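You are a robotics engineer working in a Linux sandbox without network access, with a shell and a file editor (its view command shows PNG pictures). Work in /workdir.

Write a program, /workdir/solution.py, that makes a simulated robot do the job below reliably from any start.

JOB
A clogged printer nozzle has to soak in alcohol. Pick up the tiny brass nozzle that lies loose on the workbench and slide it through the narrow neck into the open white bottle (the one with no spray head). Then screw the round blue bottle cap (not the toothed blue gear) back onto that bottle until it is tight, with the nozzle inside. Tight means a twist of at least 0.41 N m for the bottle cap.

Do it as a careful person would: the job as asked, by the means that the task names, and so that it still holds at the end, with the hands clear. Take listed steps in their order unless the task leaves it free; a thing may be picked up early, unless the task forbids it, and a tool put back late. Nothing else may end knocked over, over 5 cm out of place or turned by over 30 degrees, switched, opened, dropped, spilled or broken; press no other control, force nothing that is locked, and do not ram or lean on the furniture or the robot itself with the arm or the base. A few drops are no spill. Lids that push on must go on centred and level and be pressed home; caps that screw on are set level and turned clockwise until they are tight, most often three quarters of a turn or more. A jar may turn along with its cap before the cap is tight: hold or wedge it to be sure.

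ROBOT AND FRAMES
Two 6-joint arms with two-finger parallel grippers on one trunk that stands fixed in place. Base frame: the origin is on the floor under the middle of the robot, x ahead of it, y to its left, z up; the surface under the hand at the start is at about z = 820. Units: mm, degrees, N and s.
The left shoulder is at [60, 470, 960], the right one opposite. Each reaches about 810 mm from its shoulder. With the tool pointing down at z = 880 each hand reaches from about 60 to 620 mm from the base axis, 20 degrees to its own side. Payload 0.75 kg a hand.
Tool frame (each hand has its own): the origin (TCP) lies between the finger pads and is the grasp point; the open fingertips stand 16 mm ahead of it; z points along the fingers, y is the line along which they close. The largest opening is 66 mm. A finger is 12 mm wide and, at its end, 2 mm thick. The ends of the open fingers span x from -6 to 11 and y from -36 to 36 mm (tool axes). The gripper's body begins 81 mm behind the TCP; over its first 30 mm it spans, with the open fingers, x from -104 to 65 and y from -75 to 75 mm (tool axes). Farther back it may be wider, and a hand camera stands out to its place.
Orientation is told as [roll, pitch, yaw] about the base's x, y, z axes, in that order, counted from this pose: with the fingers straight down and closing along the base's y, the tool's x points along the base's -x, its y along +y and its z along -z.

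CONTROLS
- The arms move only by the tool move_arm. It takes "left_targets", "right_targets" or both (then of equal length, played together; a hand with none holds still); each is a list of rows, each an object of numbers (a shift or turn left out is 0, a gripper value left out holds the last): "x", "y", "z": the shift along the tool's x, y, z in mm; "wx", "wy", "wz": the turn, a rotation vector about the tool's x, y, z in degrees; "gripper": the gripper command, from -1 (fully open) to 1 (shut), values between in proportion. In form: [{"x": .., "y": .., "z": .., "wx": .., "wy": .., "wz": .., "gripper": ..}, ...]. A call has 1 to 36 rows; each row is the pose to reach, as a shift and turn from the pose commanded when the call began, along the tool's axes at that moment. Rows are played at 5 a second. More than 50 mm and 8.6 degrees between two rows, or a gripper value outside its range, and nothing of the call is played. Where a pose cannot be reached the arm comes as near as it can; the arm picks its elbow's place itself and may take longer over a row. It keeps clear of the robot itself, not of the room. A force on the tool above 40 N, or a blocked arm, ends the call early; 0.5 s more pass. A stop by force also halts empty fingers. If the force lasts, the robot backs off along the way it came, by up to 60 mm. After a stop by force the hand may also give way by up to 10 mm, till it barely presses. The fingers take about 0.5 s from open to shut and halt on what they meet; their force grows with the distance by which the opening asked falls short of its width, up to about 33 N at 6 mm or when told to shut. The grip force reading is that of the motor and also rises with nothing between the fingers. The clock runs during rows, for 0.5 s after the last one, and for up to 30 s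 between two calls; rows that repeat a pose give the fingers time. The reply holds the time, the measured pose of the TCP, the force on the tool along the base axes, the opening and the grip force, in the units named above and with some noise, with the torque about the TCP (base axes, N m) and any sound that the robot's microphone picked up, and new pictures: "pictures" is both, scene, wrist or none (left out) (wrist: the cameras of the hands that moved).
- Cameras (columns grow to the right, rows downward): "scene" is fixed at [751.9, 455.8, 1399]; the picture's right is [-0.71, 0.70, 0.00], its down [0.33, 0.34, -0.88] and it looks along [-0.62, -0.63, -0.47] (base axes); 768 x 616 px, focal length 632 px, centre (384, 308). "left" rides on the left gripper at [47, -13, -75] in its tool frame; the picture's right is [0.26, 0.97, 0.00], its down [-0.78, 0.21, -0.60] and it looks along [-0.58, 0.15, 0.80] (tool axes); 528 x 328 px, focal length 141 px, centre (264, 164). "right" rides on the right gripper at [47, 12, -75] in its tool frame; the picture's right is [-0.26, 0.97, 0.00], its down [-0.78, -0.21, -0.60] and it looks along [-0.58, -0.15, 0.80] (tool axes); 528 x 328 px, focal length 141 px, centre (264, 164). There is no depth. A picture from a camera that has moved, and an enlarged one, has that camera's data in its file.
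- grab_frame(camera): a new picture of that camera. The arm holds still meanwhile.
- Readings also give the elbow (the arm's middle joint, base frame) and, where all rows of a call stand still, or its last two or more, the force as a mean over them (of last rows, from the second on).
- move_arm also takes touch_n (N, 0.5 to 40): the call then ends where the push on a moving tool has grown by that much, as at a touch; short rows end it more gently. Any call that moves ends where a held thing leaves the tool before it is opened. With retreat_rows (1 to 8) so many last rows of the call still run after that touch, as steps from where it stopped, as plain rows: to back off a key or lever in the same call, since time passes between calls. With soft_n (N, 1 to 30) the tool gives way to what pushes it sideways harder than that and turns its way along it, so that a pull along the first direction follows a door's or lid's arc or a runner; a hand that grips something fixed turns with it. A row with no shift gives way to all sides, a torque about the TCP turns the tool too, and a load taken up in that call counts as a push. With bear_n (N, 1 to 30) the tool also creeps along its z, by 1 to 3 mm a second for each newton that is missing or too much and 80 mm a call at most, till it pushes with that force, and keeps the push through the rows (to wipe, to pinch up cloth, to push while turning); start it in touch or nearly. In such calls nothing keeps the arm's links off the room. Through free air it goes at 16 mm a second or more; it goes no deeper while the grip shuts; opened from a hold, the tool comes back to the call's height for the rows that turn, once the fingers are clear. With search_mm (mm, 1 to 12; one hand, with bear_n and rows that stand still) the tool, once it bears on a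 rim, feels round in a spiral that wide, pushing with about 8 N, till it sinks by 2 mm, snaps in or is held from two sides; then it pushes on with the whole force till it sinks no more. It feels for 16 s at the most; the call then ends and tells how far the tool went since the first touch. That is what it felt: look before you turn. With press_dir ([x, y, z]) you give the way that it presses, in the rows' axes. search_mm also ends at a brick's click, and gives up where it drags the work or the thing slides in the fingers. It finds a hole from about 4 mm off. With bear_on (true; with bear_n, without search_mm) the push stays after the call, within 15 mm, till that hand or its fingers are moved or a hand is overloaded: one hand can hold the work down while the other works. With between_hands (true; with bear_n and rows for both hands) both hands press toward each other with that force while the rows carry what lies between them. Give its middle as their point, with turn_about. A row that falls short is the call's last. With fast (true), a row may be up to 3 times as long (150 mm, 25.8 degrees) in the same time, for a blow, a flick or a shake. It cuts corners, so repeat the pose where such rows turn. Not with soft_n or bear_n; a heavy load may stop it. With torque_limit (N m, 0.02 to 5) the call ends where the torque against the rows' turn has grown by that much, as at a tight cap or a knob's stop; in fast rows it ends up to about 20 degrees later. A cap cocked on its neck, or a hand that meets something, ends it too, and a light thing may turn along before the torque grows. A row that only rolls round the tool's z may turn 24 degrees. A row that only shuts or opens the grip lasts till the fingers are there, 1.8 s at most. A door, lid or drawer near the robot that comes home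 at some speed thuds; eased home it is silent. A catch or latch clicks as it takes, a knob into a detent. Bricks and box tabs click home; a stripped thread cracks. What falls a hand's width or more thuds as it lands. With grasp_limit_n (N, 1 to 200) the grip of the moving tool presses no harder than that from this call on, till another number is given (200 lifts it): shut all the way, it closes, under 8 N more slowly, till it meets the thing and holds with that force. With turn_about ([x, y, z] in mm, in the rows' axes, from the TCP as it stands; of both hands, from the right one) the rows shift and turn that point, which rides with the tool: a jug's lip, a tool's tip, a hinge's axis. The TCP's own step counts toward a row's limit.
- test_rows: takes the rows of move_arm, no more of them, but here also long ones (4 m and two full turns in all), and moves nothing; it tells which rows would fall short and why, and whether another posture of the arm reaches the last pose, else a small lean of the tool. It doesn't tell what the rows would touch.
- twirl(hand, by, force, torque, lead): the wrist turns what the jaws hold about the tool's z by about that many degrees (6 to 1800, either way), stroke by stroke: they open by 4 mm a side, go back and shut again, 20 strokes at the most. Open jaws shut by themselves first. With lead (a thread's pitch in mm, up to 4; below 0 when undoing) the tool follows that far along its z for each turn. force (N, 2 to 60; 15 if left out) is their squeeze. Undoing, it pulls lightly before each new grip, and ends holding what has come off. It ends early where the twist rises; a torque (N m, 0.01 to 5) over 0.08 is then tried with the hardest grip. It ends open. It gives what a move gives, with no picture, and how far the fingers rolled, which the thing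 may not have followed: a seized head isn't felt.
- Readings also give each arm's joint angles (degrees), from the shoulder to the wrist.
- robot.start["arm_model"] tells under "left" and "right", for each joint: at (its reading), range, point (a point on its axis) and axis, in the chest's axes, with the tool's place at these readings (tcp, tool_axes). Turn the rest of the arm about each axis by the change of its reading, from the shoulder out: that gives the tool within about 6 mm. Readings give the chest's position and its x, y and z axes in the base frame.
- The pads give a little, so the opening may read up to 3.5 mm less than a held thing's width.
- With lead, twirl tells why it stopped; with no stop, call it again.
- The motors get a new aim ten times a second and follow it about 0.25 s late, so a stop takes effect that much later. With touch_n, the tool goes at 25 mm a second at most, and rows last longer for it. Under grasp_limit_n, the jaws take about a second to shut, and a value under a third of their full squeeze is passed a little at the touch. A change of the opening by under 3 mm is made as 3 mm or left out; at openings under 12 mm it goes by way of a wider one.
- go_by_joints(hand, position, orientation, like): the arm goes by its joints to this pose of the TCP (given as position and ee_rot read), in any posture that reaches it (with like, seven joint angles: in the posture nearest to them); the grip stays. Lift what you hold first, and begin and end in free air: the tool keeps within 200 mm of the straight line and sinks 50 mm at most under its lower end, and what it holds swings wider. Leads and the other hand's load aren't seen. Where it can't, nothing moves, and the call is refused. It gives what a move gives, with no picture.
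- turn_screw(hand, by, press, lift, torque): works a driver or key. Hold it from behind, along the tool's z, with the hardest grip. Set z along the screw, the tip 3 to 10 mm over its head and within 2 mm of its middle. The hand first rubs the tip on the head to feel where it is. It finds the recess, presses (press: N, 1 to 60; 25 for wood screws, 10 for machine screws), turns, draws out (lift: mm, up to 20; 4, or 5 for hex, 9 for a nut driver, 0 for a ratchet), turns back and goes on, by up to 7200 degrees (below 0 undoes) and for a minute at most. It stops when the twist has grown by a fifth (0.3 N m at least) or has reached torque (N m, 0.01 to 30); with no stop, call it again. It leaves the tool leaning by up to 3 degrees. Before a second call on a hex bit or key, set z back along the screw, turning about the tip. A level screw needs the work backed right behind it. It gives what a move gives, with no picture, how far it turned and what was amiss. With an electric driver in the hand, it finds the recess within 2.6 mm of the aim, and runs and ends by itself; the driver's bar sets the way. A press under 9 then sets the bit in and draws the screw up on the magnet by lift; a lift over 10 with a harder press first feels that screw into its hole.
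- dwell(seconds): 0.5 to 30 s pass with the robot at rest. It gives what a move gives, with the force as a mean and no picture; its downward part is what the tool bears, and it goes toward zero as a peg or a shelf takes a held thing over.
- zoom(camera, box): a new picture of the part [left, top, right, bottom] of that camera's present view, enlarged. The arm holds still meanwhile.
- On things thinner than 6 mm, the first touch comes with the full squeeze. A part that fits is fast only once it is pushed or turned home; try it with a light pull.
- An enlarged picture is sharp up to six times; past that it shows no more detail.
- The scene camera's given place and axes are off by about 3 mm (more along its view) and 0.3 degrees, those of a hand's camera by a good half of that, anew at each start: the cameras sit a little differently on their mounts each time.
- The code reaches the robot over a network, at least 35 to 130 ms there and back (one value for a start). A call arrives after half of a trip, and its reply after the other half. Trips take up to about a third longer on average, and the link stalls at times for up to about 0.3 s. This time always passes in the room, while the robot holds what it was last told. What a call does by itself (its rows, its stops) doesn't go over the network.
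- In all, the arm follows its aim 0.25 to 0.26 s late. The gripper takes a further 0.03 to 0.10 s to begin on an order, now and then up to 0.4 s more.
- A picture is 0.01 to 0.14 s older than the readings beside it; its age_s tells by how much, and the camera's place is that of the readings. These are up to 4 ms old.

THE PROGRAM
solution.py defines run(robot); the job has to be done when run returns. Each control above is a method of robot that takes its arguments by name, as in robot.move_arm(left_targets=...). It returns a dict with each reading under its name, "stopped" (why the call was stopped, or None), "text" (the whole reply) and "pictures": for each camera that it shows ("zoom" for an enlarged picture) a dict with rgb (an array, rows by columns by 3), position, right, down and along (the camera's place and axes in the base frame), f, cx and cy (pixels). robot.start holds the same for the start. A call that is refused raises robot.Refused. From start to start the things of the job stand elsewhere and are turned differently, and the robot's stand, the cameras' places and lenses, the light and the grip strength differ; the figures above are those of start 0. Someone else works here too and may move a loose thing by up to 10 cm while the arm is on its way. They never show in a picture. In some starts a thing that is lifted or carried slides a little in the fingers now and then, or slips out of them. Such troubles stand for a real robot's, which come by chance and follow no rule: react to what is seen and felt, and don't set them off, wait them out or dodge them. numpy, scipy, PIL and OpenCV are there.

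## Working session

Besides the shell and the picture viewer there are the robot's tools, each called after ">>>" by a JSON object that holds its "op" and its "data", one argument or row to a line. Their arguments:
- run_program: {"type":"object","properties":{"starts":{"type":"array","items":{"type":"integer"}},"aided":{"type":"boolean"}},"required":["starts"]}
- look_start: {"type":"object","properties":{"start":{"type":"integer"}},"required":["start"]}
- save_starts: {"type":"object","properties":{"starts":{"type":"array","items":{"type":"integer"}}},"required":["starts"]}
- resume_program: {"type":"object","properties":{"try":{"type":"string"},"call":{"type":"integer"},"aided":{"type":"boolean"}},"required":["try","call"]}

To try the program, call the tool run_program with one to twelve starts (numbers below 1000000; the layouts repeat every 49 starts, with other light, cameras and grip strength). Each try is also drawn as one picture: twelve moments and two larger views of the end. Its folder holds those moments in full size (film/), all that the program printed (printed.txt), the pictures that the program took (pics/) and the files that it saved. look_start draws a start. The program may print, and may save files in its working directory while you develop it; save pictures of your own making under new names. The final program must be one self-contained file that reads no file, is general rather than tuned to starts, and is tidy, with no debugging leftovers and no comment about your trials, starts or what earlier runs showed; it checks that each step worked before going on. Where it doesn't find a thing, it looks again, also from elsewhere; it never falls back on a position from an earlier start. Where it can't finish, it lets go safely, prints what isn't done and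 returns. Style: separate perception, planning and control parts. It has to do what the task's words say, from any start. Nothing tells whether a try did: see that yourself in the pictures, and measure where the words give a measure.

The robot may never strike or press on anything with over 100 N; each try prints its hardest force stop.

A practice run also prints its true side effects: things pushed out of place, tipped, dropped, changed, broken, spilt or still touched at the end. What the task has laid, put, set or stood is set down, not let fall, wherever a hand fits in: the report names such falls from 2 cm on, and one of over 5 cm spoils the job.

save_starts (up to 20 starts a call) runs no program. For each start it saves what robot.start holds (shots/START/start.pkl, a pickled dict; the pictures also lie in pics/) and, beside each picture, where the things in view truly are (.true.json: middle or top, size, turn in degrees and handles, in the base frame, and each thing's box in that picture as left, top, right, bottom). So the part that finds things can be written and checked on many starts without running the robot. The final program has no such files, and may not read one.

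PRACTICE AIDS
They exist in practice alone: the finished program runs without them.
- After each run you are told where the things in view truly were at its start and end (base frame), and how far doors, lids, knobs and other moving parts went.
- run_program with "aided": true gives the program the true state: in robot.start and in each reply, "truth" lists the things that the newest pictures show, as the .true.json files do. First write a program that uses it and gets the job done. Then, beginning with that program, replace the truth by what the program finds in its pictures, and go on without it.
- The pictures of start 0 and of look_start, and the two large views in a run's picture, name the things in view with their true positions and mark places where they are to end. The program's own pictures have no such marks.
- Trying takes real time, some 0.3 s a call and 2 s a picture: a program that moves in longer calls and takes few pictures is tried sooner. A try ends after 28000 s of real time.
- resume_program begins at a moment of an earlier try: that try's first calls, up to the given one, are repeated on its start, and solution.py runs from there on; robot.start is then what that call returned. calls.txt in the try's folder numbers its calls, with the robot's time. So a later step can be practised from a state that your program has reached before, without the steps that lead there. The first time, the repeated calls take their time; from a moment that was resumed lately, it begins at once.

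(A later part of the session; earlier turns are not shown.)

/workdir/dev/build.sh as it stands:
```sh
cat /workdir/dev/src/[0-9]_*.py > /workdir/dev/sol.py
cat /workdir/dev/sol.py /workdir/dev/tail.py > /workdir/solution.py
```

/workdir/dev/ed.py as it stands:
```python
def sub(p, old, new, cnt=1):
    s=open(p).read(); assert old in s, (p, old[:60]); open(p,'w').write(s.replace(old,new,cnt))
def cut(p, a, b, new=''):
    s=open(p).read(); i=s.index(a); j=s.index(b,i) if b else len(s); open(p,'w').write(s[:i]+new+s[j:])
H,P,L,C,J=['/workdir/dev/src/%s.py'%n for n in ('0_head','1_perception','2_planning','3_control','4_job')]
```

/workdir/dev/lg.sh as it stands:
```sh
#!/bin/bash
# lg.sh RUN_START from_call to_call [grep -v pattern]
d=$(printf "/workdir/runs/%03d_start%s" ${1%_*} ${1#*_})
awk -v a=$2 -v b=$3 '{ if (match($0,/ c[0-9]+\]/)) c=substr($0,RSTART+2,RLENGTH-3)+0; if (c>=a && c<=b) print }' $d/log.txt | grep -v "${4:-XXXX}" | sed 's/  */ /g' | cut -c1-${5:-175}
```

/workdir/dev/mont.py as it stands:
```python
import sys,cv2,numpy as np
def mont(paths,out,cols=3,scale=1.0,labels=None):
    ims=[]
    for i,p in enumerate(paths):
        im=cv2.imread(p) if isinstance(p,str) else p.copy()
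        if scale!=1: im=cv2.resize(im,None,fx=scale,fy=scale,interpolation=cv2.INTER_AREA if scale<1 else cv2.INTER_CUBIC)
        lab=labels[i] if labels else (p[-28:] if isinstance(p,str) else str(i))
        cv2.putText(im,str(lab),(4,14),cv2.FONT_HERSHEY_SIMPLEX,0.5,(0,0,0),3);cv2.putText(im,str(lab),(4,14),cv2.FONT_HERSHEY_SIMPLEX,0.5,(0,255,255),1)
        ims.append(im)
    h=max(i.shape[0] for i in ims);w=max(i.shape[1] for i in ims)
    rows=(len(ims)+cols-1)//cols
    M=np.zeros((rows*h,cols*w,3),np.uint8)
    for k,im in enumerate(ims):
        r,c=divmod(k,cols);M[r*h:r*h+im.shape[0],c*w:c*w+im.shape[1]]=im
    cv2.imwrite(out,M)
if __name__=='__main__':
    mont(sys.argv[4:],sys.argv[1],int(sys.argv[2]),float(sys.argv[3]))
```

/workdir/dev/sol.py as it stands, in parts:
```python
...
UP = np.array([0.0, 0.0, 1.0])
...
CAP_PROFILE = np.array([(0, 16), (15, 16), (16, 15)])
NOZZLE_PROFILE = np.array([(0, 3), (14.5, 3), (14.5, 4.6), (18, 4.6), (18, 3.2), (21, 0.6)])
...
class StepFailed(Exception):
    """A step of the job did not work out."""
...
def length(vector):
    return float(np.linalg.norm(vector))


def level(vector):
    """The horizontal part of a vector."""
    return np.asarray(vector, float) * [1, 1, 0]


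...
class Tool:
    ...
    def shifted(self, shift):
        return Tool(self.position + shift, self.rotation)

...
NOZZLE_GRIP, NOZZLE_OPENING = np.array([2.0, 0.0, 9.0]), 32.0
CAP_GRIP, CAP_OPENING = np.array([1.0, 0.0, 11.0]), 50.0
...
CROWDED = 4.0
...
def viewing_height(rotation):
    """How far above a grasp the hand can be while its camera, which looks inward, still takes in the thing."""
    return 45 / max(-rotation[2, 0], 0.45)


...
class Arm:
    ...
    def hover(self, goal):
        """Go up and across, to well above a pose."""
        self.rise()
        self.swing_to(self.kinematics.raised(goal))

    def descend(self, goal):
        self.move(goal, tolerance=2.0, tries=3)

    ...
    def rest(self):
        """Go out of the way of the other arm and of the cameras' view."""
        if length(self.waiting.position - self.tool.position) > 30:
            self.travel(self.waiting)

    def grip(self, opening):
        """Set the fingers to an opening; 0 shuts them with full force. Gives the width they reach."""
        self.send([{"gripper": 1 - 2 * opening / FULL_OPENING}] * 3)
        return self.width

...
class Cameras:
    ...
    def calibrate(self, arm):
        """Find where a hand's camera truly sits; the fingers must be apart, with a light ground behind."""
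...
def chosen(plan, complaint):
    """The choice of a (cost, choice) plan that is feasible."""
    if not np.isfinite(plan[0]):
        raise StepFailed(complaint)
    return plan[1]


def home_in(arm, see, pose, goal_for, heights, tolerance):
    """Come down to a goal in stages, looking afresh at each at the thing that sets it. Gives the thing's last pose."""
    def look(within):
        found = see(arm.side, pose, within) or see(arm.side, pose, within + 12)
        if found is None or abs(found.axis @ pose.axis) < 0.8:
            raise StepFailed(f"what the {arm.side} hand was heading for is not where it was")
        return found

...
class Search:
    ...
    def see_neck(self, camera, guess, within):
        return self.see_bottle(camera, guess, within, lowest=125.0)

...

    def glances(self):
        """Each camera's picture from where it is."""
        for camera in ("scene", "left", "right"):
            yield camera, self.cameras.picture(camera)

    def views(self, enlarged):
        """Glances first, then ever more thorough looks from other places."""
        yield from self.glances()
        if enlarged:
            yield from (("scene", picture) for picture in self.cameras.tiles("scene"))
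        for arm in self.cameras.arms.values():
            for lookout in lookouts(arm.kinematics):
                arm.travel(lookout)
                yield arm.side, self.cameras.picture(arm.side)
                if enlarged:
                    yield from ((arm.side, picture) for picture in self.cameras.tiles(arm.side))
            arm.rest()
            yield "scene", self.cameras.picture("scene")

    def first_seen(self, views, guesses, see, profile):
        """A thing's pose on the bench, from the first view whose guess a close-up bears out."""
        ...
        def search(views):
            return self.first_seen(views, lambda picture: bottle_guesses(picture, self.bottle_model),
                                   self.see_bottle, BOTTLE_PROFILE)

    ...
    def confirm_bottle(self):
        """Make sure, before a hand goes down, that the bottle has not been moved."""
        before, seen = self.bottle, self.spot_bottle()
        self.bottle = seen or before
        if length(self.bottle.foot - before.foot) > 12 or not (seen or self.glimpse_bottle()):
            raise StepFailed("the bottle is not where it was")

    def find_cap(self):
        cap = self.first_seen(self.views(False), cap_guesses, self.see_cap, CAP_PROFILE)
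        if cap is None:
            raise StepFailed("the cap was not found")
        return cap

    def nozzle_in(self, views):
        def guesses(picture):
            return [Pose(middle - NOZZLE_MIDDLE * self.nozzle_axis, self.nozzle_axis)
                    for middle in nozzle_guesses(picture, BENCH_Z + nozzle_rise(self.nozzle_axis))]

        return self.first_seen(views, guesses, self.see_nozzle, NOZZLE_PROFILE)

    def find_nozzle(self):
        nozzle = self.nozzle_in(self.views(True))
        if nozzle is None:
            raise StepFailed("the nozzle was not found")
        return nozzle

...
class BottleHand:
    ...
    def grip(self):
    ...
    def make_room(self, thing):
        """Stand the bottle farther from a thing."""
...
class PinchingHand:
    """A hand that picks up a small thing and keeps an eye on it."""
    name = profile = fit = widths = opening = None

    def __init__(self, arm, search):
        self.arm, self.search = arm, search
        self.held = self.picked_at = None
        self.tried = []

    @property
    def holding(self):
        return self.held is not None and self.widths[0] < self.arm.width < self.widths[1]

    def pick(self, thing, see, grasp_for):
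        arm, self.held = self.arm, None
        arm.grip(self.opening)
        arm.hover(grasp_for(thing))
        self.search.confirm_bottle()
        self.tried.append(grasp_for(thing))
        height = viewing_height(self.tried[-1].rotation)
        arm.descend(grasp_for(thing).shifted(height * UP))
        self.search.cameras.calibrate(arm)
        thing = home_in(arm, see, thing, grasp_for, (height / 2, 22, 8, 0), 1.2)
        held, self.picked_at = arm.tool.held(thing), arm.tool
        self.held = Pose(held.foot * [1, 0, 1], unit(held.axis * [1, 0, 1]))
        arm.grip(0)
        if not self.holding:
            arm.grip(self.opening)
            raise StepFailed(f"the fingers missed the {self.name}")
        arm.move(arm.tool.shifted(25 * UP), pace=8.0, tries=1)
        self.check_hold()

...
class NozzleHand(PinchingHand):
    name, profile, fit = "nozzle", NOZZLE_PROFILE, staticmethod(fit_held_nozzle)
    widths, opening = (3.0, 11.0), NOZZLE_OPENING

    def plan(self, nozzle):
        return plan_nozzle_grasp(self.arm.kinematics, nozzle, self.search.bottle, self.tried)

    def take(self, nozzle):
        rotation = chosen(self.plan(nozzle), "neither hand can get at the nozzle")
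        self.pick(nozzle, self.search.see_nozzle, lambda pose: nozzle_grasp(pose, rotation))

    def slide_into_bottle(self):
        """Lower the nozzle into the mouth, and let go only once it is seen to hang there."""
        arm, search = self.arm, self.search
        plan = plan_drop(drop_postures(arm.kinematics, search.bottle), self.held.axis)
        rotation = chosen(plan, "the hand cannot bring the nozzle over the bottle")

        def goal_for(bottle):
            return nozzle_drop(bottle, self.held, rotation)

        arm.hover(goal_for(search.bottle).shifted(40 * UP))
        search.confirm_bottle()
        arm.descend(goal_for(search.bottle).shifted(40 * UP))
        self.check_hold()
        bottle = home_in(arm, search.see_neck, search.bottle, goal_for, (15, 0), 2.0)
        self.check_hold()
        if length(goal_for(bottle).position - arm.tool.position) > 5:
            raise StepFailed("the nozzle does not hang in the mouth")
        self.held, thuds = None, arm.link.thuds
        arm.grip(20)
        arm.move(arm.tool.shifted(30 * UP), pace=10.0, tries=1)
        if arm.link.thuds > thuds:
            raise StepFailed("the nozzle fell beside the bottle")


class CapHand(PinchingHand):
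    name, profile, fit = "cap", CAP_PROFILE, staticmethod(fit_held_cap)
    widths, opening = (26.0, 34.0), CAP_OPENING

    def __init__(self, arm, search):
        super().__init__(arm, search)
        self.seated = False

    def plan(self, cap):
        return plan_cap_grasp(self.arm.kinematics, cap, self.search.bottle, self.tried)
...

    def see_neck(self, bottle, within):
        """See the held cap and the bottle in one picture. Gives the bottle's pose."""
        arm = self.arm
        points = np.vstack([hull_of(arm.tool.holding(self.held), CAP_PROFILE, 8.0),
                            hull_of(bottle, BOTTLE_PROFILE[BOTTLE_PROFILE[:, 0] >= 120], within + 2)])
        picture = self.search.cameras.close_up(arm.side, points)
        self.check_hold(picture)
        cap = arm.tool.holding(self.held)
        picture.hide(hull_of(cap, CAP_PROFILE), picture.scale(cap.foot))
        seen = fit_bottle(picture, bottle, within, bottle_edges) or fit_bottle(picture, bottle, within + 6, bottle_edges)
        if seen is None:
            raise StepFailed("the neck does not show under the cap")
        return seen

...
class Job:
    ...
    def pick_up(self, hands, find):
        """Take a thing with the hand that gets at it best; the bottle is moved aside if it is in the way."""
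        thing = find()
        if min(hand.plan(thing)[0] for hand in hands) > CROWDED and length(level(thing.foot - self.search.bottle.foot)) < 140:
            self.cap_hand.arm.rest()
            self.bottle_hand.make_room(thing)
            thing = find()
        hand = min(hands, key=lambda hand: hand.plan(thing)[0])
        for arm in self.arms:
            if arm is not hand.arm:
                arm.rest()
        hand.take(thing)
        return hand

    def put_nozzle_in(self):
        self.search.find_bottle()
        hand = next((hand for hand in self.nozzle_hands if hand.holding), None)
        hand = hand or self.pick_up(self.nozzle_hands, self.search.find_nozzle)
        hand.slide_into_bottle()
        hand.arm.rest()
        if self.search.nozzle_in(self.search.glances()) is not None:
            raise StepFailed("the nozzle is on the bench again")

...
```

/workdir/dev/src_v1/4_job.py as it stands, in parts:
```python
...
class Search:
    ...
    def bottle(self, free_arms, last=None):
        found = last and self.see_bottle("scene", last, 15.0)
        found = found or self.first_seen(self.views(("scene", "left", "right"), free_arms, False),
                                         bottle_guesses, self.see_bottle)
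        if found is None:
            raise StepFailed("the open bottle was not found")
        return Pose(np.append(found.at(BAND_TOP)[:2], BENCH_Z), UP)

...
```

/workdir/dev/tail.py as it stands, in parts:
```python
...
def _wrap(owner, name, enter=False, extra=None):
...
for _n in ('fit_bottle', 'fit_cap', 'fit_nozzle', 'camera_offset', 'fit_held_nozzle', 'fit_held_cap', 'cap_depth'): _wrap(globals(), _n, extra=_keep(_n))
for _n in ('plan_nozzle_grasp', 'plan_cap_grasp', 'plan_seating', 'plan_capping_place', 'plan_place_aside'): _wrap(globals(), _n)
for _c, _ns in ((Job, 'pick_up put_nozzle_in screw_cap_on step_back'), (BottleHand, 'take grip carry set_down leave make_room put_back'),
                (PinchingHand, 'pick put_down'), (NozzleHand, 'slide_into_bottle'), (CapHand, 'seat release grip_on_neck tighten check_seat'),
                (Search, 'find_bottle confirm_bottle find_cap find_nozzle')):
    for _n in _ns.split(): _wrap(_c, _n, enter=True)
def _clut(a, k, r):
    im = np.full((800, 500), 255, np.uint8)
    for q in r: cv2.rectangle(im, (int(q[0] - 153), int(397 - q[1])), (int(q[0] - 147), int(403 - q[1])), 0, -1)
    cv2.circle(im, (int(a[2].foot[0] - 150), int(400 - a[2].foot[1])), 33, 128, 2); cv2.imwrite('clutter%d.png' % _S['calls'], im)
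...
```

>>> {"op": "run_program", "data": {
  "starts": [0,11,2,4,5,7],
  "aided": true
}}

```text
start 0: the program ran to its end; ended at 376 s after 348 calls; force stops 0; side effects: none; picture: runs/023_start0/film.png
truly, at the start (base frame, mm): brass nozzle middle [375.0, 156.0, 830.0], turned 105.0 degrees; alcohol bottle middle [284.0, 102.0, 909.0], turned -74.0 degrees; lamp head middle [544.0, -560.0, 977.0], turned to -0.0 degrees (shut 0.0, open 60.0); test cube middle [319.0, 270.0, 830.0], turned -90.0 degrees; lamp neck middle [549.0, -680.0, 986.0], turned to -0.1 degrees (shut 0.0, open 50.0); spray bottle trigger middle [593.0, 100.0, 1000.0], turned to -0.0 degrees (shut 0.0, open 20.0)
truly, at the end (base frame, mm): alcohol bottle middle [281.0, 98.0, 909.0], turned -78.0 degrees; bottle cap middle [281.0, 98.0, 994.0], turned 164.0 degrees; test cube middle [319.0, 270.0, 830.0], turned -90.0 degrees; lamp head middle [544.0, -560.0, 977.0], turned to -0.0 degrees (shut 0.0, open 60.0); spray bottle trigger middle [593.0, 100.0, 1000.0], turned to -0.0 degrees (shut 0.0, open 20.0); lamp neck middle [549.0, -680.0, 986.0], turned to -0.1 degrees (shut 0.0, open 50.0); lamp plug middle [658.0, -325.0, 867.0], turned -90.0 degrees; sponge middle [585.0, 185.0, 836.0]; printer plug middle [658.0, -210.0, 867.0], turned -90.0 degrees
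truly, parts that move: lamp head turns from 0 (shut) to 60 (open) degrees: -0 at the start, -0 to -0 on the way, -0 at the end; lamp neck turns from 0 (shut) to 50 (open) degrees: -0.1 at the start, -0.1 to -0.1 on the way, -0.1 at the end; spray bottle trigger turns from 0 (shut) to 20 (open) degrees: -0 at the start, -0 to -0 on the way, -0 at the end; caliper slider slides from 0 (shut) to 130 (open) mm: -0 at the start, -0 to -0 on the way, -0 at the end
The nozzle is in the bottle, and the cap is on tight.

start 11: the program ran to its end; ended at 317 s after 262 calls; force stops 0; side effects: none; picture: runs/023_start11/film.png
truly, at the start (base frame, mm): brass nozzle middle [352.0, 106.0, 830.0], turned 164.0 degrees; alcohol bottle middle [411.0, 22.0, 909.0], turned -167.0 degrees; lamp head middle [544.0, -560.0, 977.0], turned to -0.0 degrees (shut 0.0, open 60.0); lamp neck middle [549.0, -680.0, 986.0], turned to -0.1 degrees (shut 0.0, open 50.0); spray bottle trigger middle [593.0, 100.0, 1000.0], turned to -0.0 degrees (shut 0.0, open 20.0); test cube middle [428.0, 270.0, 830.0], turned -90.0 degrees; bottle cap middle [360.0, -70.0, 828.0], turned -90.0 degrees; alcohol spray bottle middle [600.0, 70.0, 932.0], turned -76.0 degrees
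truly, at the end (base frame, mm): alcohol bottle middle [413.0, 24.0, 909.0], turned -167.0 degrees; lamp head middle [544.0, -560.0, 977.0], turned to -0.0 degrees (shut 0.0, open 60.0); test cube middle [428.0, 270.0, 830.0], turned -90.0 degrees; sanding block middle [560.0, 295.0, 835.0], turned 22.0 degrees; printed panel middle [575.0, 425.0, 830.0], turned -97.0 degrees; lamp neck middle [549.0, -680.0, 986.0], turned to -0.1 degrees (shut 0.0, open 50.0); caliper slider middle [539.0, 531.0, 830.0], slid to -0.0 (shut 0.0, open 130.0); spray bottle trigger middle [593.0, 100.0, 1000.0], turned to -0.0 degrees (shut 0.0, open 20.0); lamp plug middle [658.0, -325.0, 867.0], turned -90.0 degrees; digital caliper middle [604.0, 524.0, 823.0], turned 0.0 degrees; filament curl middle [530.0, 610.0, 827.0], turned 150.0 degrees; sponge middle [585.0, 185.0, 836.0]; bottle cap middle [360.0, -70.0, 828.0], turned -90.0 degrees
truly, parts that move: lamp head turns from 0 (shut) to 60 (open) degrees: -0 at the start, -0 to -0 on the way, -0 at the end; lamp neck turns from 0 (shut) to 50 (open) degrees: -0.1 at the start, -0.1 to -0.1 on the way, -0.1 at the end; spray bottle trigger turns from 0 (shut) to 20 (open) degrees: -0 at the start, -0 to -0 on the way, -0 at the end; caliper slider slides from 0 (shut) to 130 (open) mm: -0 at the start, -0 to -0 on the way, -0 at the end
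Setback: what the right hand was heading for is not where it was.
Setback: what the right hand was heading for is not where it was.
Setback: what the right hand was heading for is not where it was.
Setback: what the right hand was heading for is not where it was.
Setback: what the right hand was heading for is not where it was.
Setback: what the right hand was heading for is not where it was.
Not done: the cap is not on tight.

start 2: the program ran to its end; ended at 242 s after 193 calls; force stops 0; side effects: none; picture: runs/023_start2/film.png
truly, at the start (base frame, mm): brass nozzle middle [447.0, 340.0, 830.0], turned 85.0 degrees; alcohol bottle middle [304.0, 39.0, 909.0], turned 53.0 degrees; lamp head middle [544.0, -610.0, 977.0], turned to -0.0 degrees (shut 0.0, open 60.0); spray bottle trigger middle [593.0, 50.0, 1000.0], turned to -0.0 degrees (shut 0.0, open 20.0); test cube middle [380.0, 341.0, 830.0], turned -90.0 degrees; lamp neck middle [549.0, -730.0, 986.0], turned to -0.1 degrees (shut 0.0, open 50.0); sanding block middle [560.0, 245.0, 835.0], turned 22.0 degrees
truly, at the end (base frame, mm): alcohol bottle middle [304.0, 38.0, 909.0], turned 54.0 degrees; test cube middle [380.0, 341.0, 830.0], turned -90.0 degrees; lamp head middle [544.0, -610.0, 977.0], turned to -0.0 degrees (shut 0.0, open 60.0); bottle cap middle [304.0, 38.0, 994.0], turned 178.0 degrees; caliper slider middle [539.0, 481.0, 830.0], slid to -0.0 (shut 0.0, open 130.0); printed panel middle [575.0, 375.0, 830.0], turned -97.0 degrees; sanding block middle [560.0, 245.0, 835.0], turned 22.0 degrees; filament curl middle [530.0, 560.0, 827.0], turned 150.0 degrees; lamp plug middle [658.0, -375.0, 867.0], turned -90.0 degrees; digital caliper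 middle [604.0, 474.0, 823.0], turned 0.0 degrees; printer plug middle [658.0, -260.0, 867.0], turned -90.0 degrees; lamp neck middle [549.0, -730.0, 986.0], turned to -0.1 degrees (shut 0.0, open 50.0); spray bottle trigger middle [593.0, 50.0, 1000.0], turned to -0.0 degrees (shut 0.0, open 20.0); filament curl middle [645.0, 300.0, 827.0], turned -90.0 degrees
truly, parts that move: lamp head turns from 0 (shut) to 60 (open) degrees: -0 at the start, -0 to -0 on the way, -0 at the end; spray bottle trigger turns from 0 (shut) to 20 (open) degrees: -0 at the start, -0 to -0 on the way, -0 at the end; lamp neck turns from 0 (shut) to 50 (open) degrees: -0.1 at the start, -0.1 to -0.1 on the way, -0.1 at the end; caliper slider slides from 0 (shut) to 130 (open) mm: -0 at the start, -0 to -0 on the way, -0 at the end
The nozzle is in the bottle, and the cap is on tight.

start 4: the program ran to its end; ended at 274 s after 224 calls; force stops 0; side effects: none; picture: runs/023_start4/film.png
truly, at the start (base frame, mm): brass nozzle middle [262.0, 100.0, 830.0], turned 170.0 degrees; alcohol bottle middle [383.0, 53.0, 909.0], turned -125.0 degrees; lamp head middle [544.0, -610.0, 977.0], turned to -0.0 degrees (shut 0.0, open 60.0); test cube middle [338.0, 220.0, 830.0], turned -90.0 degrees; spray bottle trigger middle [593.0, 50.0, 1000.0], turned to -0.0 degrees (shut 0.0, open 20.0); lamp neck middle [549.0, -730.0, 986.0], turned to -0.1 degrees (shut 0.0, open 50.0); sanding block middle [560.0, 245.0, 835.0], turned 22.0 degrees; alcohol spray bottle middle [600.0, 20.0, 932.0], turned -76.0 degrees
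truly, at the end (base frame, mm): alcohol bottle middle [383.0, 50.0, 909.0], turned -125.0 degrees; test cube middle [338.0, 220.0, 830.0], turned -90.0 degrees; lamp head middle [544.0, -610.0, 977.0], turned to -0.0 degrees (shut 0.0, open 60.0); bottle cap middle [383.0, 50.0, 994.0], turned -177.0 degrees; caliper slider middle [539.0, 481.0, 830.0], slid to -0.0 (shut 0.0, open 130.0); printed panel middle [575.0, 375.0, 830.0], turned -97.0 degrees; sanding block middle [560.0, 245.0, 835.0], turned 22.0 degrees; lamp plug middle [658.0, -375.0, 867.0], turned -90.0 degrees; filament curl middle [530.0, 560.0, 827.0], turned 150.0 degrees; digital caliper middle [604.0, 474.0, 823.0], turned 0.0 degrees; printer plug middle [658.0, -260.0, 867.0], turned -90.0 degrees; lamp neck middle [549.0, -730.0, 986.0], turned to -0.1 degrees (shut 0.0, open 50.0); spray bottle trigger middle [593.0, 50.0, 1000.0], turned to -0.0 degrees (shut 0.0, open 20.0)
truly, parts that move: lamp head turns from 0 (shut) to 60 (open) degrees: -0 at the start, -0 to -0 on the way, -0 at the end; spray bottle trigger turns from 0 (shut) to 20 (open) degrees: -0 at the start, -0 to -0 on the way, -0 at the end; lamp neck turns from 0 (shut) to 50 (open) degrees: -0.1 at the start, -0.1 to -0.1 on the way, -0.1 at the end; caliper slider slides from 0 (shut) to 130 (open) mm: -0 at the start, -0 to -0 on the way, -0 at the end
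The nozzle is in the bottle, and the cap is on tight.

start 5: the program ran to its end; ended at 242 s after 198 calls; force stops 0; side effects: none; picture: runs/023_start5/film.png
truly, at the start (base frame, mm): brass nozzle middle [466.0, 373.0, 830.0], turned -59.0 degrees; alcohol bottle middle [391.0, 45.0, 909.0], turned 139.0 degrees; lamp head middle [544.0, -610.0, 977.0], turned to -0.0 degrees (shut 0.0, open 60.0); lamp neck middle [549.0, -730.0, 986.0], turned to -0.1 degrees (shut 0.0, open 50.0); spray bottle trigger middle [593.0, 50.0, 1000.0], turned to -0.0 degrees (shut 0.0, open 20.0); test cube middle [380.0, 360.0, 830.0], turned -90.0 degrees
truly, at the end (base frame, mm): alcohol bottle middle [392.0, 48.0, 909.0], turned 138.0 degrees; test cube middle [380.0, 360.0, 830.0], turned -90.0 degrees; lamp head middle [544.0, -610.0, 977.0], turned to -0.0 degrees (shut 0.0, open 60.0); bottle cap middle [392.0, 48.0, 994.0], turned -172.0 degrees; caliper slider middle [539.0, 481.0, 830.0], slid to -0.0 (shut 0.0, open 130.0); printed panel middle [575.0, 375.0, 830.0], turned -97.0 degrees; sanding block middle [560.0, 245.0, 835.0], turned 22.0 degrees; filament curl middle [530.0, 560.0, 827.0], turned 150.0 degrees; digital caliper middle [604.0, 474.0, 823.0], turned 0.0 degrees; lamp plug middle [658.0, -375.0, 867.0], turned -90.0 degrees; printer plug middle [658.0, -260.0, 867.0], turned -90.0 degrees; lamp neck middle [549.0, -730.0, 986.0], turned to -0.1 degrees (shut 0.0, open 50.0); spray bottle trigger middle [593.0, 50.0, 1000.0], turned to -0.0 degrees (shut 0.0, open 20.0); filament curl middle [645.0, 300.0, 827.0], turned -90.0 degrees
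truly, parts that move: lamp head turns from 0 (shut) to 60 (open) degrees: -0 at the start, -0 to -0 on the way, -0 at the end; lamp neck turns from 0 (shut) to 50 (open) degrees: -0.1 at the start, -0.1 to -0.1 on the way, -0.1 at the end; spray bottle trigger turns from 0 (shut) to 20 (open) degrees: -0 at the start, -0 to -0 on the way, -0 at the end; caliper slider slides from 0 (shut) to 130 (open) mm: -0 at the start, -0 to -0 on the way, -0 at the end
The nozzle is in the bottle, and the cap is on tight.

start 7: the program ran to its end; ended at 368 s after 298 calls; force stops 0; side effects: none; picture: runs/023_start7/film.png
truly, at the start (base frame, mm): brass nozzle middle [334.0, 111.0, 830.0], turned 165.0 degrees; alcohol bottle middle [399.0, 69.0, 909.0], turned 164.0 degrees; lamp head middle [594.0, -610.0, 977.0], turned to -0.0 degrees (shut 0.0, open 60.0); test cube middle [430.0, 297.0, 830.0], turned -90.0 degrees; spray bottle trigger middle [643.0, 50.0, 1000.0], turned to -0.0 degrees (shut 0.0, open 20.0); lamp neck middle [599.0, -730.0, 986.0], turned to -0.1 degrees (shut 0.0, open 50.0)
truly, at the end (base frame, mm): alcohol bottle middle [404.0, 72.0, 909.0], turned 166.0 degrees; test cube middle [430.0, 297.0, 830.0], turned -90.0 degrees; bottle cap middle [404.0, 72.0, 994.0], turned 166.0 degrees; lamp head middle [594.0, -610.0, 977.0], turned to -0.0 degrees (shut 0.0, open 60.0); caliper slider middle [589.0, 481.0, 830.0], slid to -0.0 (shut 0.0, open 130.0); printed panel middle [625.0, 375.0, 830.0], turned -97.0 degrees; sanding block middle [610.0, 245.0, 835.0], turned 22.0 degrees; digital caliper middle [654.0, 474.0, 823.0], turned 0.0 degrees; lamp plug middle [708.0, -375.0, 867.0], turned -90.0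 degrees
truly, parts that move: lamp head turns from 0 (shut) to 60 (open) degrees: -0 at the start, -0 to -0 on the way, -0 at the end; spray bottle trigger turns from 0 (shut) to 20 (open) degrees: -0 at the start, -0 to -0 on the way, -0 at the end; lamp neck turns from 0 (shut) to 50 (open) degrees: -0.1 at the start, -0.1 to -0.1 on the way, -0.1 at the end; caliper slider slides from 0 (shut) to 130 (open) mm: -0 at the start, -0 to -0 on the way, -0 at the end
The nozzle is in the bottle, and the cap is on tight.
```

```bash
cd /workdir/dev && grep -n "screw_cap_on" ../runs/023_start11/log.txt | head -3; ./lg.sh 23_11 70 115 "TRUE" 170 | head -64
```

```text
55:[ 55.7 c46]  > screw_cap_on
142:[140.6 c124]    !! screw_cap_on what the right hand was heading for is not where it was
149:[148.0 c127]  > screw_cap_on
[ 77.6 c70] move l to [401.9 6.8 970.8] err [ 1.9 0.8 -1.1] rot 0.2 w 65.8 q [ 53. 25. 114. -0. -47. 0.]
[ 77.6 c71] = fit_bottle #24 hand Pose([399.6 8.7 830.8] [-0.9 2. 57.3] q0.82) moved [-0.3 0.8 -0.3]
[ 80.7 c73] move l to [401.4 7.7 970.4] err [ 1. 0.7 -1.2] rot 0.4 w 65.8 q [ 53. 25. 115. 0. -46. 0.]
[ 80.7 c74] = fit_bottle #25 hand Pose([399.3 8.6 831.2] [-0.9 1.9 57.3] q0.78) moved [-0.3 -0.4 0.4]
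[ 83.7 c76] move l to [401.1 7.4 970.8] err [1.4 0.9 0.5] rot 0.2 w 65.8 q [ 53. 25. 115. -0. -46. 0.]
[ 83.7 c77] = fit_bottle #26 hand Pose([399.6 8.6 831.1] [-0.9 1.9 57.3] q0.81) moved [ 0.2 -0.1 -0.1]
[ 86.8 c79] move l to [401.3 7.4 970.7] err [ 1.5 1. -0.4] rot 0.4 w 65.8 q [ 53. 25. 114. 0. -46. 0.]
[ 86.8 c80] = fit_bottle #27 hand Pose([399.6 8.4 831. ] [-0.9 1.9 57.3] q0.76) moved [ 0.1 -0.2 -0.1]
[ 89.8 c82] move l to [401.3 7.2 970.6] err [1.7 1.3 0.7] rot 0.3 w 65.8 q [ 53. 25. 114. -0. -46. 0.]
[ 89.8 c83] = fit_bottle #28 hand Pose([399.7 8.5 831.1] [-1. 1.9 57.3] q0.78) moved [-0. 0.2 0.1]
[ 89.8 c83] > grip
[ 93.0 c84] move l to [401.3 7.3 940.7] err [-1.2 -1. 2.3] rot 0.2 w 65.8 q [ 54. 29. 115. 0. -51. 0.]
[ 94.8 c85] grip l 0 -> 60.5 force 33.0
[ 94.8 c86] = fit_bottle #29 hand Pose([398. 8.9 830.9] [-0.9 2. 57.3] q0.84) moved [-1.5 0.6 -0.2]
[ 94.8 c86] > carry [32.3 46.8 0. ]
[100.1 c89] move l to [400.5 6.2 956.9] err [-0.8 -1. -1. ] rot 0.3 w 60.5 q [ 54. 27. 114. 0. -49. 0.]
[100.1 c90] = fit_bottle #30 hand Pose([396.8 8.3 843.9] [-0.7 1.8 57.3] q0.84) moved [-0. -0.1 -0. ]
[100.1 c90] slid False Pose([112. 0.3 1.4] [-57.1 0.1 -4.7] q0.84)
[102.3 c91] move l to [411.3 21.9 956.9] err [ 0.8 1.5 -0.7] rot 0.1 w 60.5 q [ 52. 26. 116. -1. -50. 1.]
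[102.3 c92] = fit_bottle #31 hand Pose([409.4 25.9 844.3] [-0.9 2. 57.3] q0.80) moved [0.1 0. 0.1]
[102.3 c92] slid False Pose([111.9 0.2 1.6] [-57.1 0.1 -4.8] q0.80)
[104.4 c93] move l to [422.1 37.7 956.8] err [ 1.4 2.1 -0.7] rot 0.5 w 60.5 q [ 50. 26. 117. 0. -50. 0.]
[104.4 c94] = fit_bottle #32 hand Pose([422.2 42.5 844.8] [-1.5 1.7 57.3] q0.85) moved [ 0. -0.2 0.6]
[104.4 c94] slid False Pose([111.3 1. 2.5] [-57.1 -0.2 -5.1] q0.85)
[106.6 c95] move l to [432.5 53.5 956.2] err [-1. -0.7 -0.2] rot 0.2 w 60.5 q [ 48. 25. 118. -0. -51. 1.]
[106.6 c96] = fit_bottle #33 hand Pose([427.8 54.9 844.2] [-0.6 2. 57.3] q0.86) moved [-0. 0.2 -0.5]
[106.6 c96] slid False Pose([111.9 0.2 1.6] [-57.1 0.1 -4.8] q0.86)
[106.6 c96] > set_down
[109.4 c97] move l to [430.5 52.6 941.3] err [-1.7 -0.6 1.3] rot 0.2 w 60.5 q [ 49. 27. 119. 0. -53. 0.]
[112.1 c99] grip l 66.0 -> 66.1 force 0.1
[112.1 c100] = fit_bottle #34 hand Pose([426.6 54.2 830.8] [-1. 2.1 57.3] q0.84) moved [0.9 0.1 0. ]
[112.1 c100] > leave
[113.9 c101] grip l 66.0 -> 66.1 force 0.0
[117.6 c102] move l to [ 428.7 52.1 1015. ] err [-0.6 0.3 -0.6] rot 0.2 w 66.1 q [ 49. 16. 118. 1. -41. -0.]
[119.2 c103] move l to [ 388.2 97.2 1014.4] err [-1.9 -0.7 3.1] rot 0.4 w 66.1 q [ 49. 7. 131. 1. -46. -1.]
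[121.2 c104] move l to [ 386.3 96.5 1100.5] err [1.1 2.6 0.2] rot 0.4 w 66.1 q [ 49. -4. 125. 2. -29. -2.]
[127.0 c107] move l to [ 335.7 380.4 1125. ] err [ 0.1 -0.4 -0.9] rot 0.2 w 66.1 q [ 18. -15. 94. -0. 96. 0.]
[127.0 c107] > find_bottle
[127.0 c108] = fit_bottle #35 scene Pose([436.2 72.2 817.2] [ 0. -0.2 57.3] q0.81) moved [-4.9 -2. -2.8]
[127.0 c108] > find_cap
[127.0 c110] = fit_cap #36 scene None
[127.0 c111] = fit_cap #37 scene None
[127.0 c113] = fit_cap #38 hand None
[127.0 c114] = fit_cap #39 hand Pose([385. -70.9 814.7] [-1.3 -1.9 57.3] q0.91) moved [ 2.7 -7.8 -5.3]
[127.0 c115] = fit_bottle #40 hand None
[127.0 c115] = find_cap Pose([383.3 -64.7 820. ] [ 0. 0. 57.3] q0.00)
[127.0 c115] = plan_cap_grasp (0.06, R[z[ 0. 0. -57.3] x[-53.3 -20.9 0. ]])
[127.0 c115] = plan_cap_grasp (0.06, R[z[ 0. 0. -57.3] x[-53.3 -20.9 0. ]])
[127.0 c115] > pick Pose([383.3 -64.7 820. ] [ 0. 0. 57.3] q0.00)
```

```bash
cd /workdir/dev && ./lg.sh 23_11 44 69 "TRUE\|move" 170 | head -30;  ./lg.sh 23_11 116 145 "TRUE" 170 | head -44; python dbg.py 23_11 36,37,38,39,40,43 380 w
```

```text
[ 55.7 c45] = fit_nozzle #13 hand None
[ 55.7 c46] > screw_cap_on
[ 55.7 c46] > find_bottle
[ 55.7 c47] > pick_up (.)
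[ 55.7 c47] > find_cap
[ 55.7 c49] = fit_cap #15 scene None
[ 55.7 c50] = fit_cap #16 scene None
[ 55.7 c51] = fit_cap #17 scene None
[ 55.7 c54] = find_cap Pose([362.8 -58.5 820. ] [ 0. 0. 57.3] q0.00)
[ 55.7 c54] = plan_cap_grasp (5.40, R[z[ 10.4 26.7 -49.6] x[-18.1 -46.2 -28.6]])
[ 55.7 c54] > make_room Pose([362.8 -58.5 820. ] [ 0. 0. 57.3] q0.00)
[ 55.7 c57] = plan_place_aside (6.95, [445. 75. 820.])
[ 55.7 c57] > take
[ 62.4 c58] grip l 66.0 -> 65.8 force 0.0
[ 65.6 c59] > confirm_bottle
[131.4 c116] grip r 50.0 -> 50.0 force 0.1
[134.7 c117] > confirm_bottle
[134.7 c118] = fit_bottle #41 scene Pose([436.1 72.1 817.3] [ 0.1 -0.1 57.3] q0.80) moved [-3.4 -1.6 -2.7]
[140.6 c121] move r to [384.2 -64.4 939. ] err [-0.4 -0.2 -2.4] rot 0.1 w 50.0 q [51. 35. 62. -0. 83. 30.]
[140.6 c122] = camera_offset #42 hand [ 0.1 0.4 -2. ]
[140.6 c123] = fit_cap #43 hand None
[140.6 c124] = fit_cap #44 hand None
[140.6 c124] !! pick what the right hand was heading for is not where it was
[140.6 c124] !! pick_up what the right hand was heading for is not where it was
[140.6 c124] !! screw_cap_on what the right hand was heading for is not where it was
[140.6 c124] PRINT Setback: what the right hand was heading for is not where it was.
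[140.6 c124] > step_back
[140.6 c124] > release
[143.5 c125] move r to [ 377.6 -72.4 1051.1] err [ 0.2 -0.7 -0.2] rot 0.2 w 50.0 q [ 51. 34. 41. -0. 105. 30.]
[148.0 c127] move r to [ 335.7 -380.4 1125. ] err [ 1.4 0.3 -1.2] rot 0.1 w 50.0 q [ 18. -15. 94. -0. 96. 0.]
[148.0 c127] > leave
[148.0 c127] > screw_cap_on
[148.0 c127] > find_bottle
[148.0 c128] = fit_bottle #45 scene Pose([436.1 72.1 817.1] [ 0. -0.2 57.3] q0.80) moved [-3.5 -1.7 -2.9]
[148.0 c128] > pick_up (.)
[148.0 c128] > find_cap
[148.0 c130] = fit_cap #46 scene None
[148.0 c131] = fit_cap #47 scene None
[148.0 c133] = fit_cap #48 hand None
[148.0 c134] = fit_cap #49 hand Pose([384.8 -71.3 815.2] [-1.3 -1.8 57.3] q0.91) moved [ 2.4 -7.6 -4.8]
[148.0 c135] = fit_bottle #50 hand None
[148.0 c135] = find_cap Pose([383.3 -65.7 820. ] [ 0. 0. 57.3] q0.00)
[148.0 c135] = plan_cap_grasp (0.25, R[z[ 0. 0. -57.3] x[-56.6 8.6 0. ]])
[148.0 c135] = plan_cap_grasp (0.25, R[z[ 0. 0. -57.3] x[-56.6 8.6 0. ]])
[148.0 c135] = plan_cap_grasp (0.25, R[z[ 0. 0. -57.3] x[-56.6 8.6 0. ]])
[148.0 c135] > pick Pose([383.3 -65.7 820. ] [ 0. 0. 57.3] q0.00)
[152.2 c136] grip r 50.0 -> 50.0 force 0.2
[155.4 c137] > confirm_bottle
[155.4 c138] = fit_bottle #51 scene Pose([436.1 72. 817.2] [ 0.1 -0.1 57.3] q0.80) moved [-3.4 -1.6 -2.8]
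[160.0 c140] move r to [384.2 -65.8 939. ] err [ 0.1 -0.9 0.1] rot 0.4 w 50.0 q [51. 35. 62. -0. 84. 60.]
[160.0 c141] = fit_cap #52 hand None
[160.0 c142] = fit_cap #53 hand None
[160.0 c142] !! pick what the right hand was heading for is not where it was
[160.0 c142] !! pick_up what the right hand was heading for is not where it was
[160.0 c142] !! screw_cap_on what the right hand was heading for is not where it was
[160.0 c142] PRINT Setback: what the right hand was heading for is not where it was.
[160.0 c142] > step_back
[160.0 c142] > release
[162.6 c143] move r to [ 378. -74.5 1051.2] err [ 1.2 -0.4 -0.9] rot 0.4 w 50.0 q [ 51. 34. 41. -1. 105. 60.]
```

View /workdir/dev/m1.png

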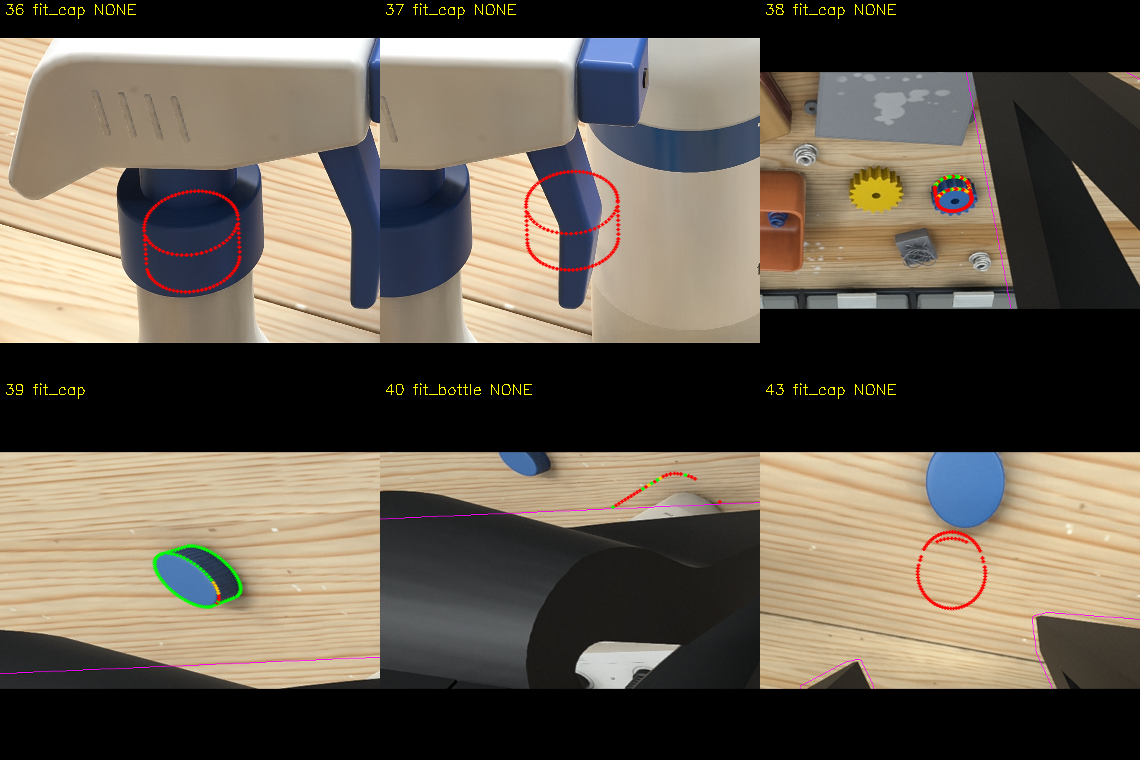

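```bash
cd /workdir/dev && cat > e1.py <<'E'
from ed import *
cut(J,'''    def pick(self, thing, see, grasp_for):''','''        held, self.picked_at =''','''    def approach(self, thing):
        """Bring the hand above a thing. Tells whether it shows there as expected."""
        arm, self.held = self.arm, None
        self.rotation = chosen(self.plan(thing), f"no hand can get at the {self.name}")
        self.tried.append(self.grasp_for(thing))
        arm.grip(self.opening)
        arm.hover(self.grasp_for(thing))
        self.search.confirm_bottle()
        arm.descend(self.grasp_for(thing).shifted(viewing_height(self.rotation) * UP))
        self.search.cameras.calibrate(arm)
        seen = self.see(arm.side, thing, 25.0)
        return seen is not None and abs(seen.axis @ thing.axis) > 0.8

    def pick(self, thing):
        arm = self.arm
        thing = home_in(arm, self.see, thing, self.grasp_for, (viewing_height(self.rotation) / 2, 22, 8, 0), 1.2)
''')
sub(J,'''    name = profile = fit = widths = opening = None

    def __init__(self, arm, search):
        self.arm, self.search = arm, search
        self.held = self.picked_at = None
        self.tried = []
''','''    name = profile = widths = opening = planner = grasp = fit = None

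    def __init__(self, arm, search, see):
        self.arm, self.search, self.see = arm, search, see
        self.held = self.rotation = self.picked_at = None
        self.tried = []

    def plan(self, thing):
        return self.planner(self.arm.kinematics, thing, self.search.bottle, self.tried)

    def grasp_for(self, thing):
        return self.grasp(thing, self.rotation)
''')
cut(J,'''    name, profile, fit = "nozzle"''','''    def slide_into_bottle''','''    name, profile, widths, opening = "nozzle", NOZZLE_PROFILE, (3.0, 11.0), NOZZLE_OPENING
    planner, grasp, fit = map(staticmethod, (plan_nozzle_grasp, nozzle_grasp, fit_held_nozzle))

    def __init__(self, arm, search):
        super().__init__(arm, search, search.see_nozzle)

''')
cut(J,'''    name, profile, fit = "cap"''','''    def see_neck(self, bottle, within):''','''    name, profile, widths, opening = "cap", CAP_PROFILE, (26.0, 34.0), CAP_OPENING
    planner, grasp, fit = map(staticmethod, (plan_cap_grasp, cap_grasp, fit_held_cap))

    def __init__(self, arm, search):
        super().__init__(arm, search, search.see_cap)
        self.seated = False

''')
cut(J,'''        thing = find()
        if min(hand.plan''','''    def put_nozzle_in''','''        thing = find()
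        for _ in range(3):
            beside_bottle = length(level(thing.foot - self.search.bottle.foot)) < 140
            if beside_bottle and min(hand.plan(thing)[0] for hand in hands) > CROWDED:
                self.cap_hand.arm.rest()
                self.bottle_hand.make_room(thing)
            hand = min(hands, key=lambda hand: hand.plan(thing)[0])
            for arm in self.arms:
                if arm is not hand.arm:
                    arm.rest()
            if hand.approach(thing):
                hand.pick(thing)
                return hand
            thing = find(hand.arm.side)
        raise StepFailed(f"the {hands[0].name} is not where it was seen")

''')
sub(J,'''    def glances(self):
        """Each camera's picture from where it is."""
        for camera in ("scene", "left", "right"):
''','''    def glances(self, first="scene"):
        """Each camera's picture from where it is."""
        for camera in sorted(("scene", "left", "right"), key=lambda camera: camera != first):
''')
sub(J,'''    def views(self, enlarged):
        """Glances first, then ever more thorough looks from other places."""
        yield from self.glances()
''','''    def views(self, enlarged, first="scene"):
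        """Glances first, then ever more thorough looks from other places."""
        yield from self.glances(first)
''')
sub(J,'''    def find_cap(self):
        cap = self.first_seen(self.views(False),''','''    def find_cap(self, first="scene"):
        cap = self.first_seen(self.views(False, first),''')
sub(J,'''    def find_nozzle(self):
        nozzle = self.nozzle_in(self.views(True))''','''    def find_nozzle(self, first="scene"):
        nozzle = self.nozzle_in(self.views(True, first))''')
sub(J,"see(arm.side, pose, within + 12)","see(arm.side, pose, 12 + 1.4 * within)")
sub('/workdir/dev/tail.py',"(PinchingHand, 'pick put_down')","(PinchingHand, 'approach pick put_down')")
sub('/workdir/dev/tail.py',"for _n in ('plan_nozzle_grasp'","""NozzleHand.fit = staticmethod(fit_held_nozzle); CapHand.fit = staticmethod(fit_held_cap)
for _n in ('plan_nozzle_grasp'""")
sub('/workdir/dev/tail.py',"def _clut(","""_wrap(PinchingHand, 'plan')
def _clut(""")
E
python e1.py && ./build.sh && grep -n "def pick_up" -A22 sol.py | head -5; python -c "import sol"
```

```text
1770:    def pick_up(self, hands, find):
1771-        """Take a thing with the hand that gets at it best; the bottle is moved aside if it is in the way."""
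1772-        thing = find()
1773-        for _ in range(3):
1774-            beside_bottle = length(level(thing.foot - self.search.bottle.foot)) < 140
```

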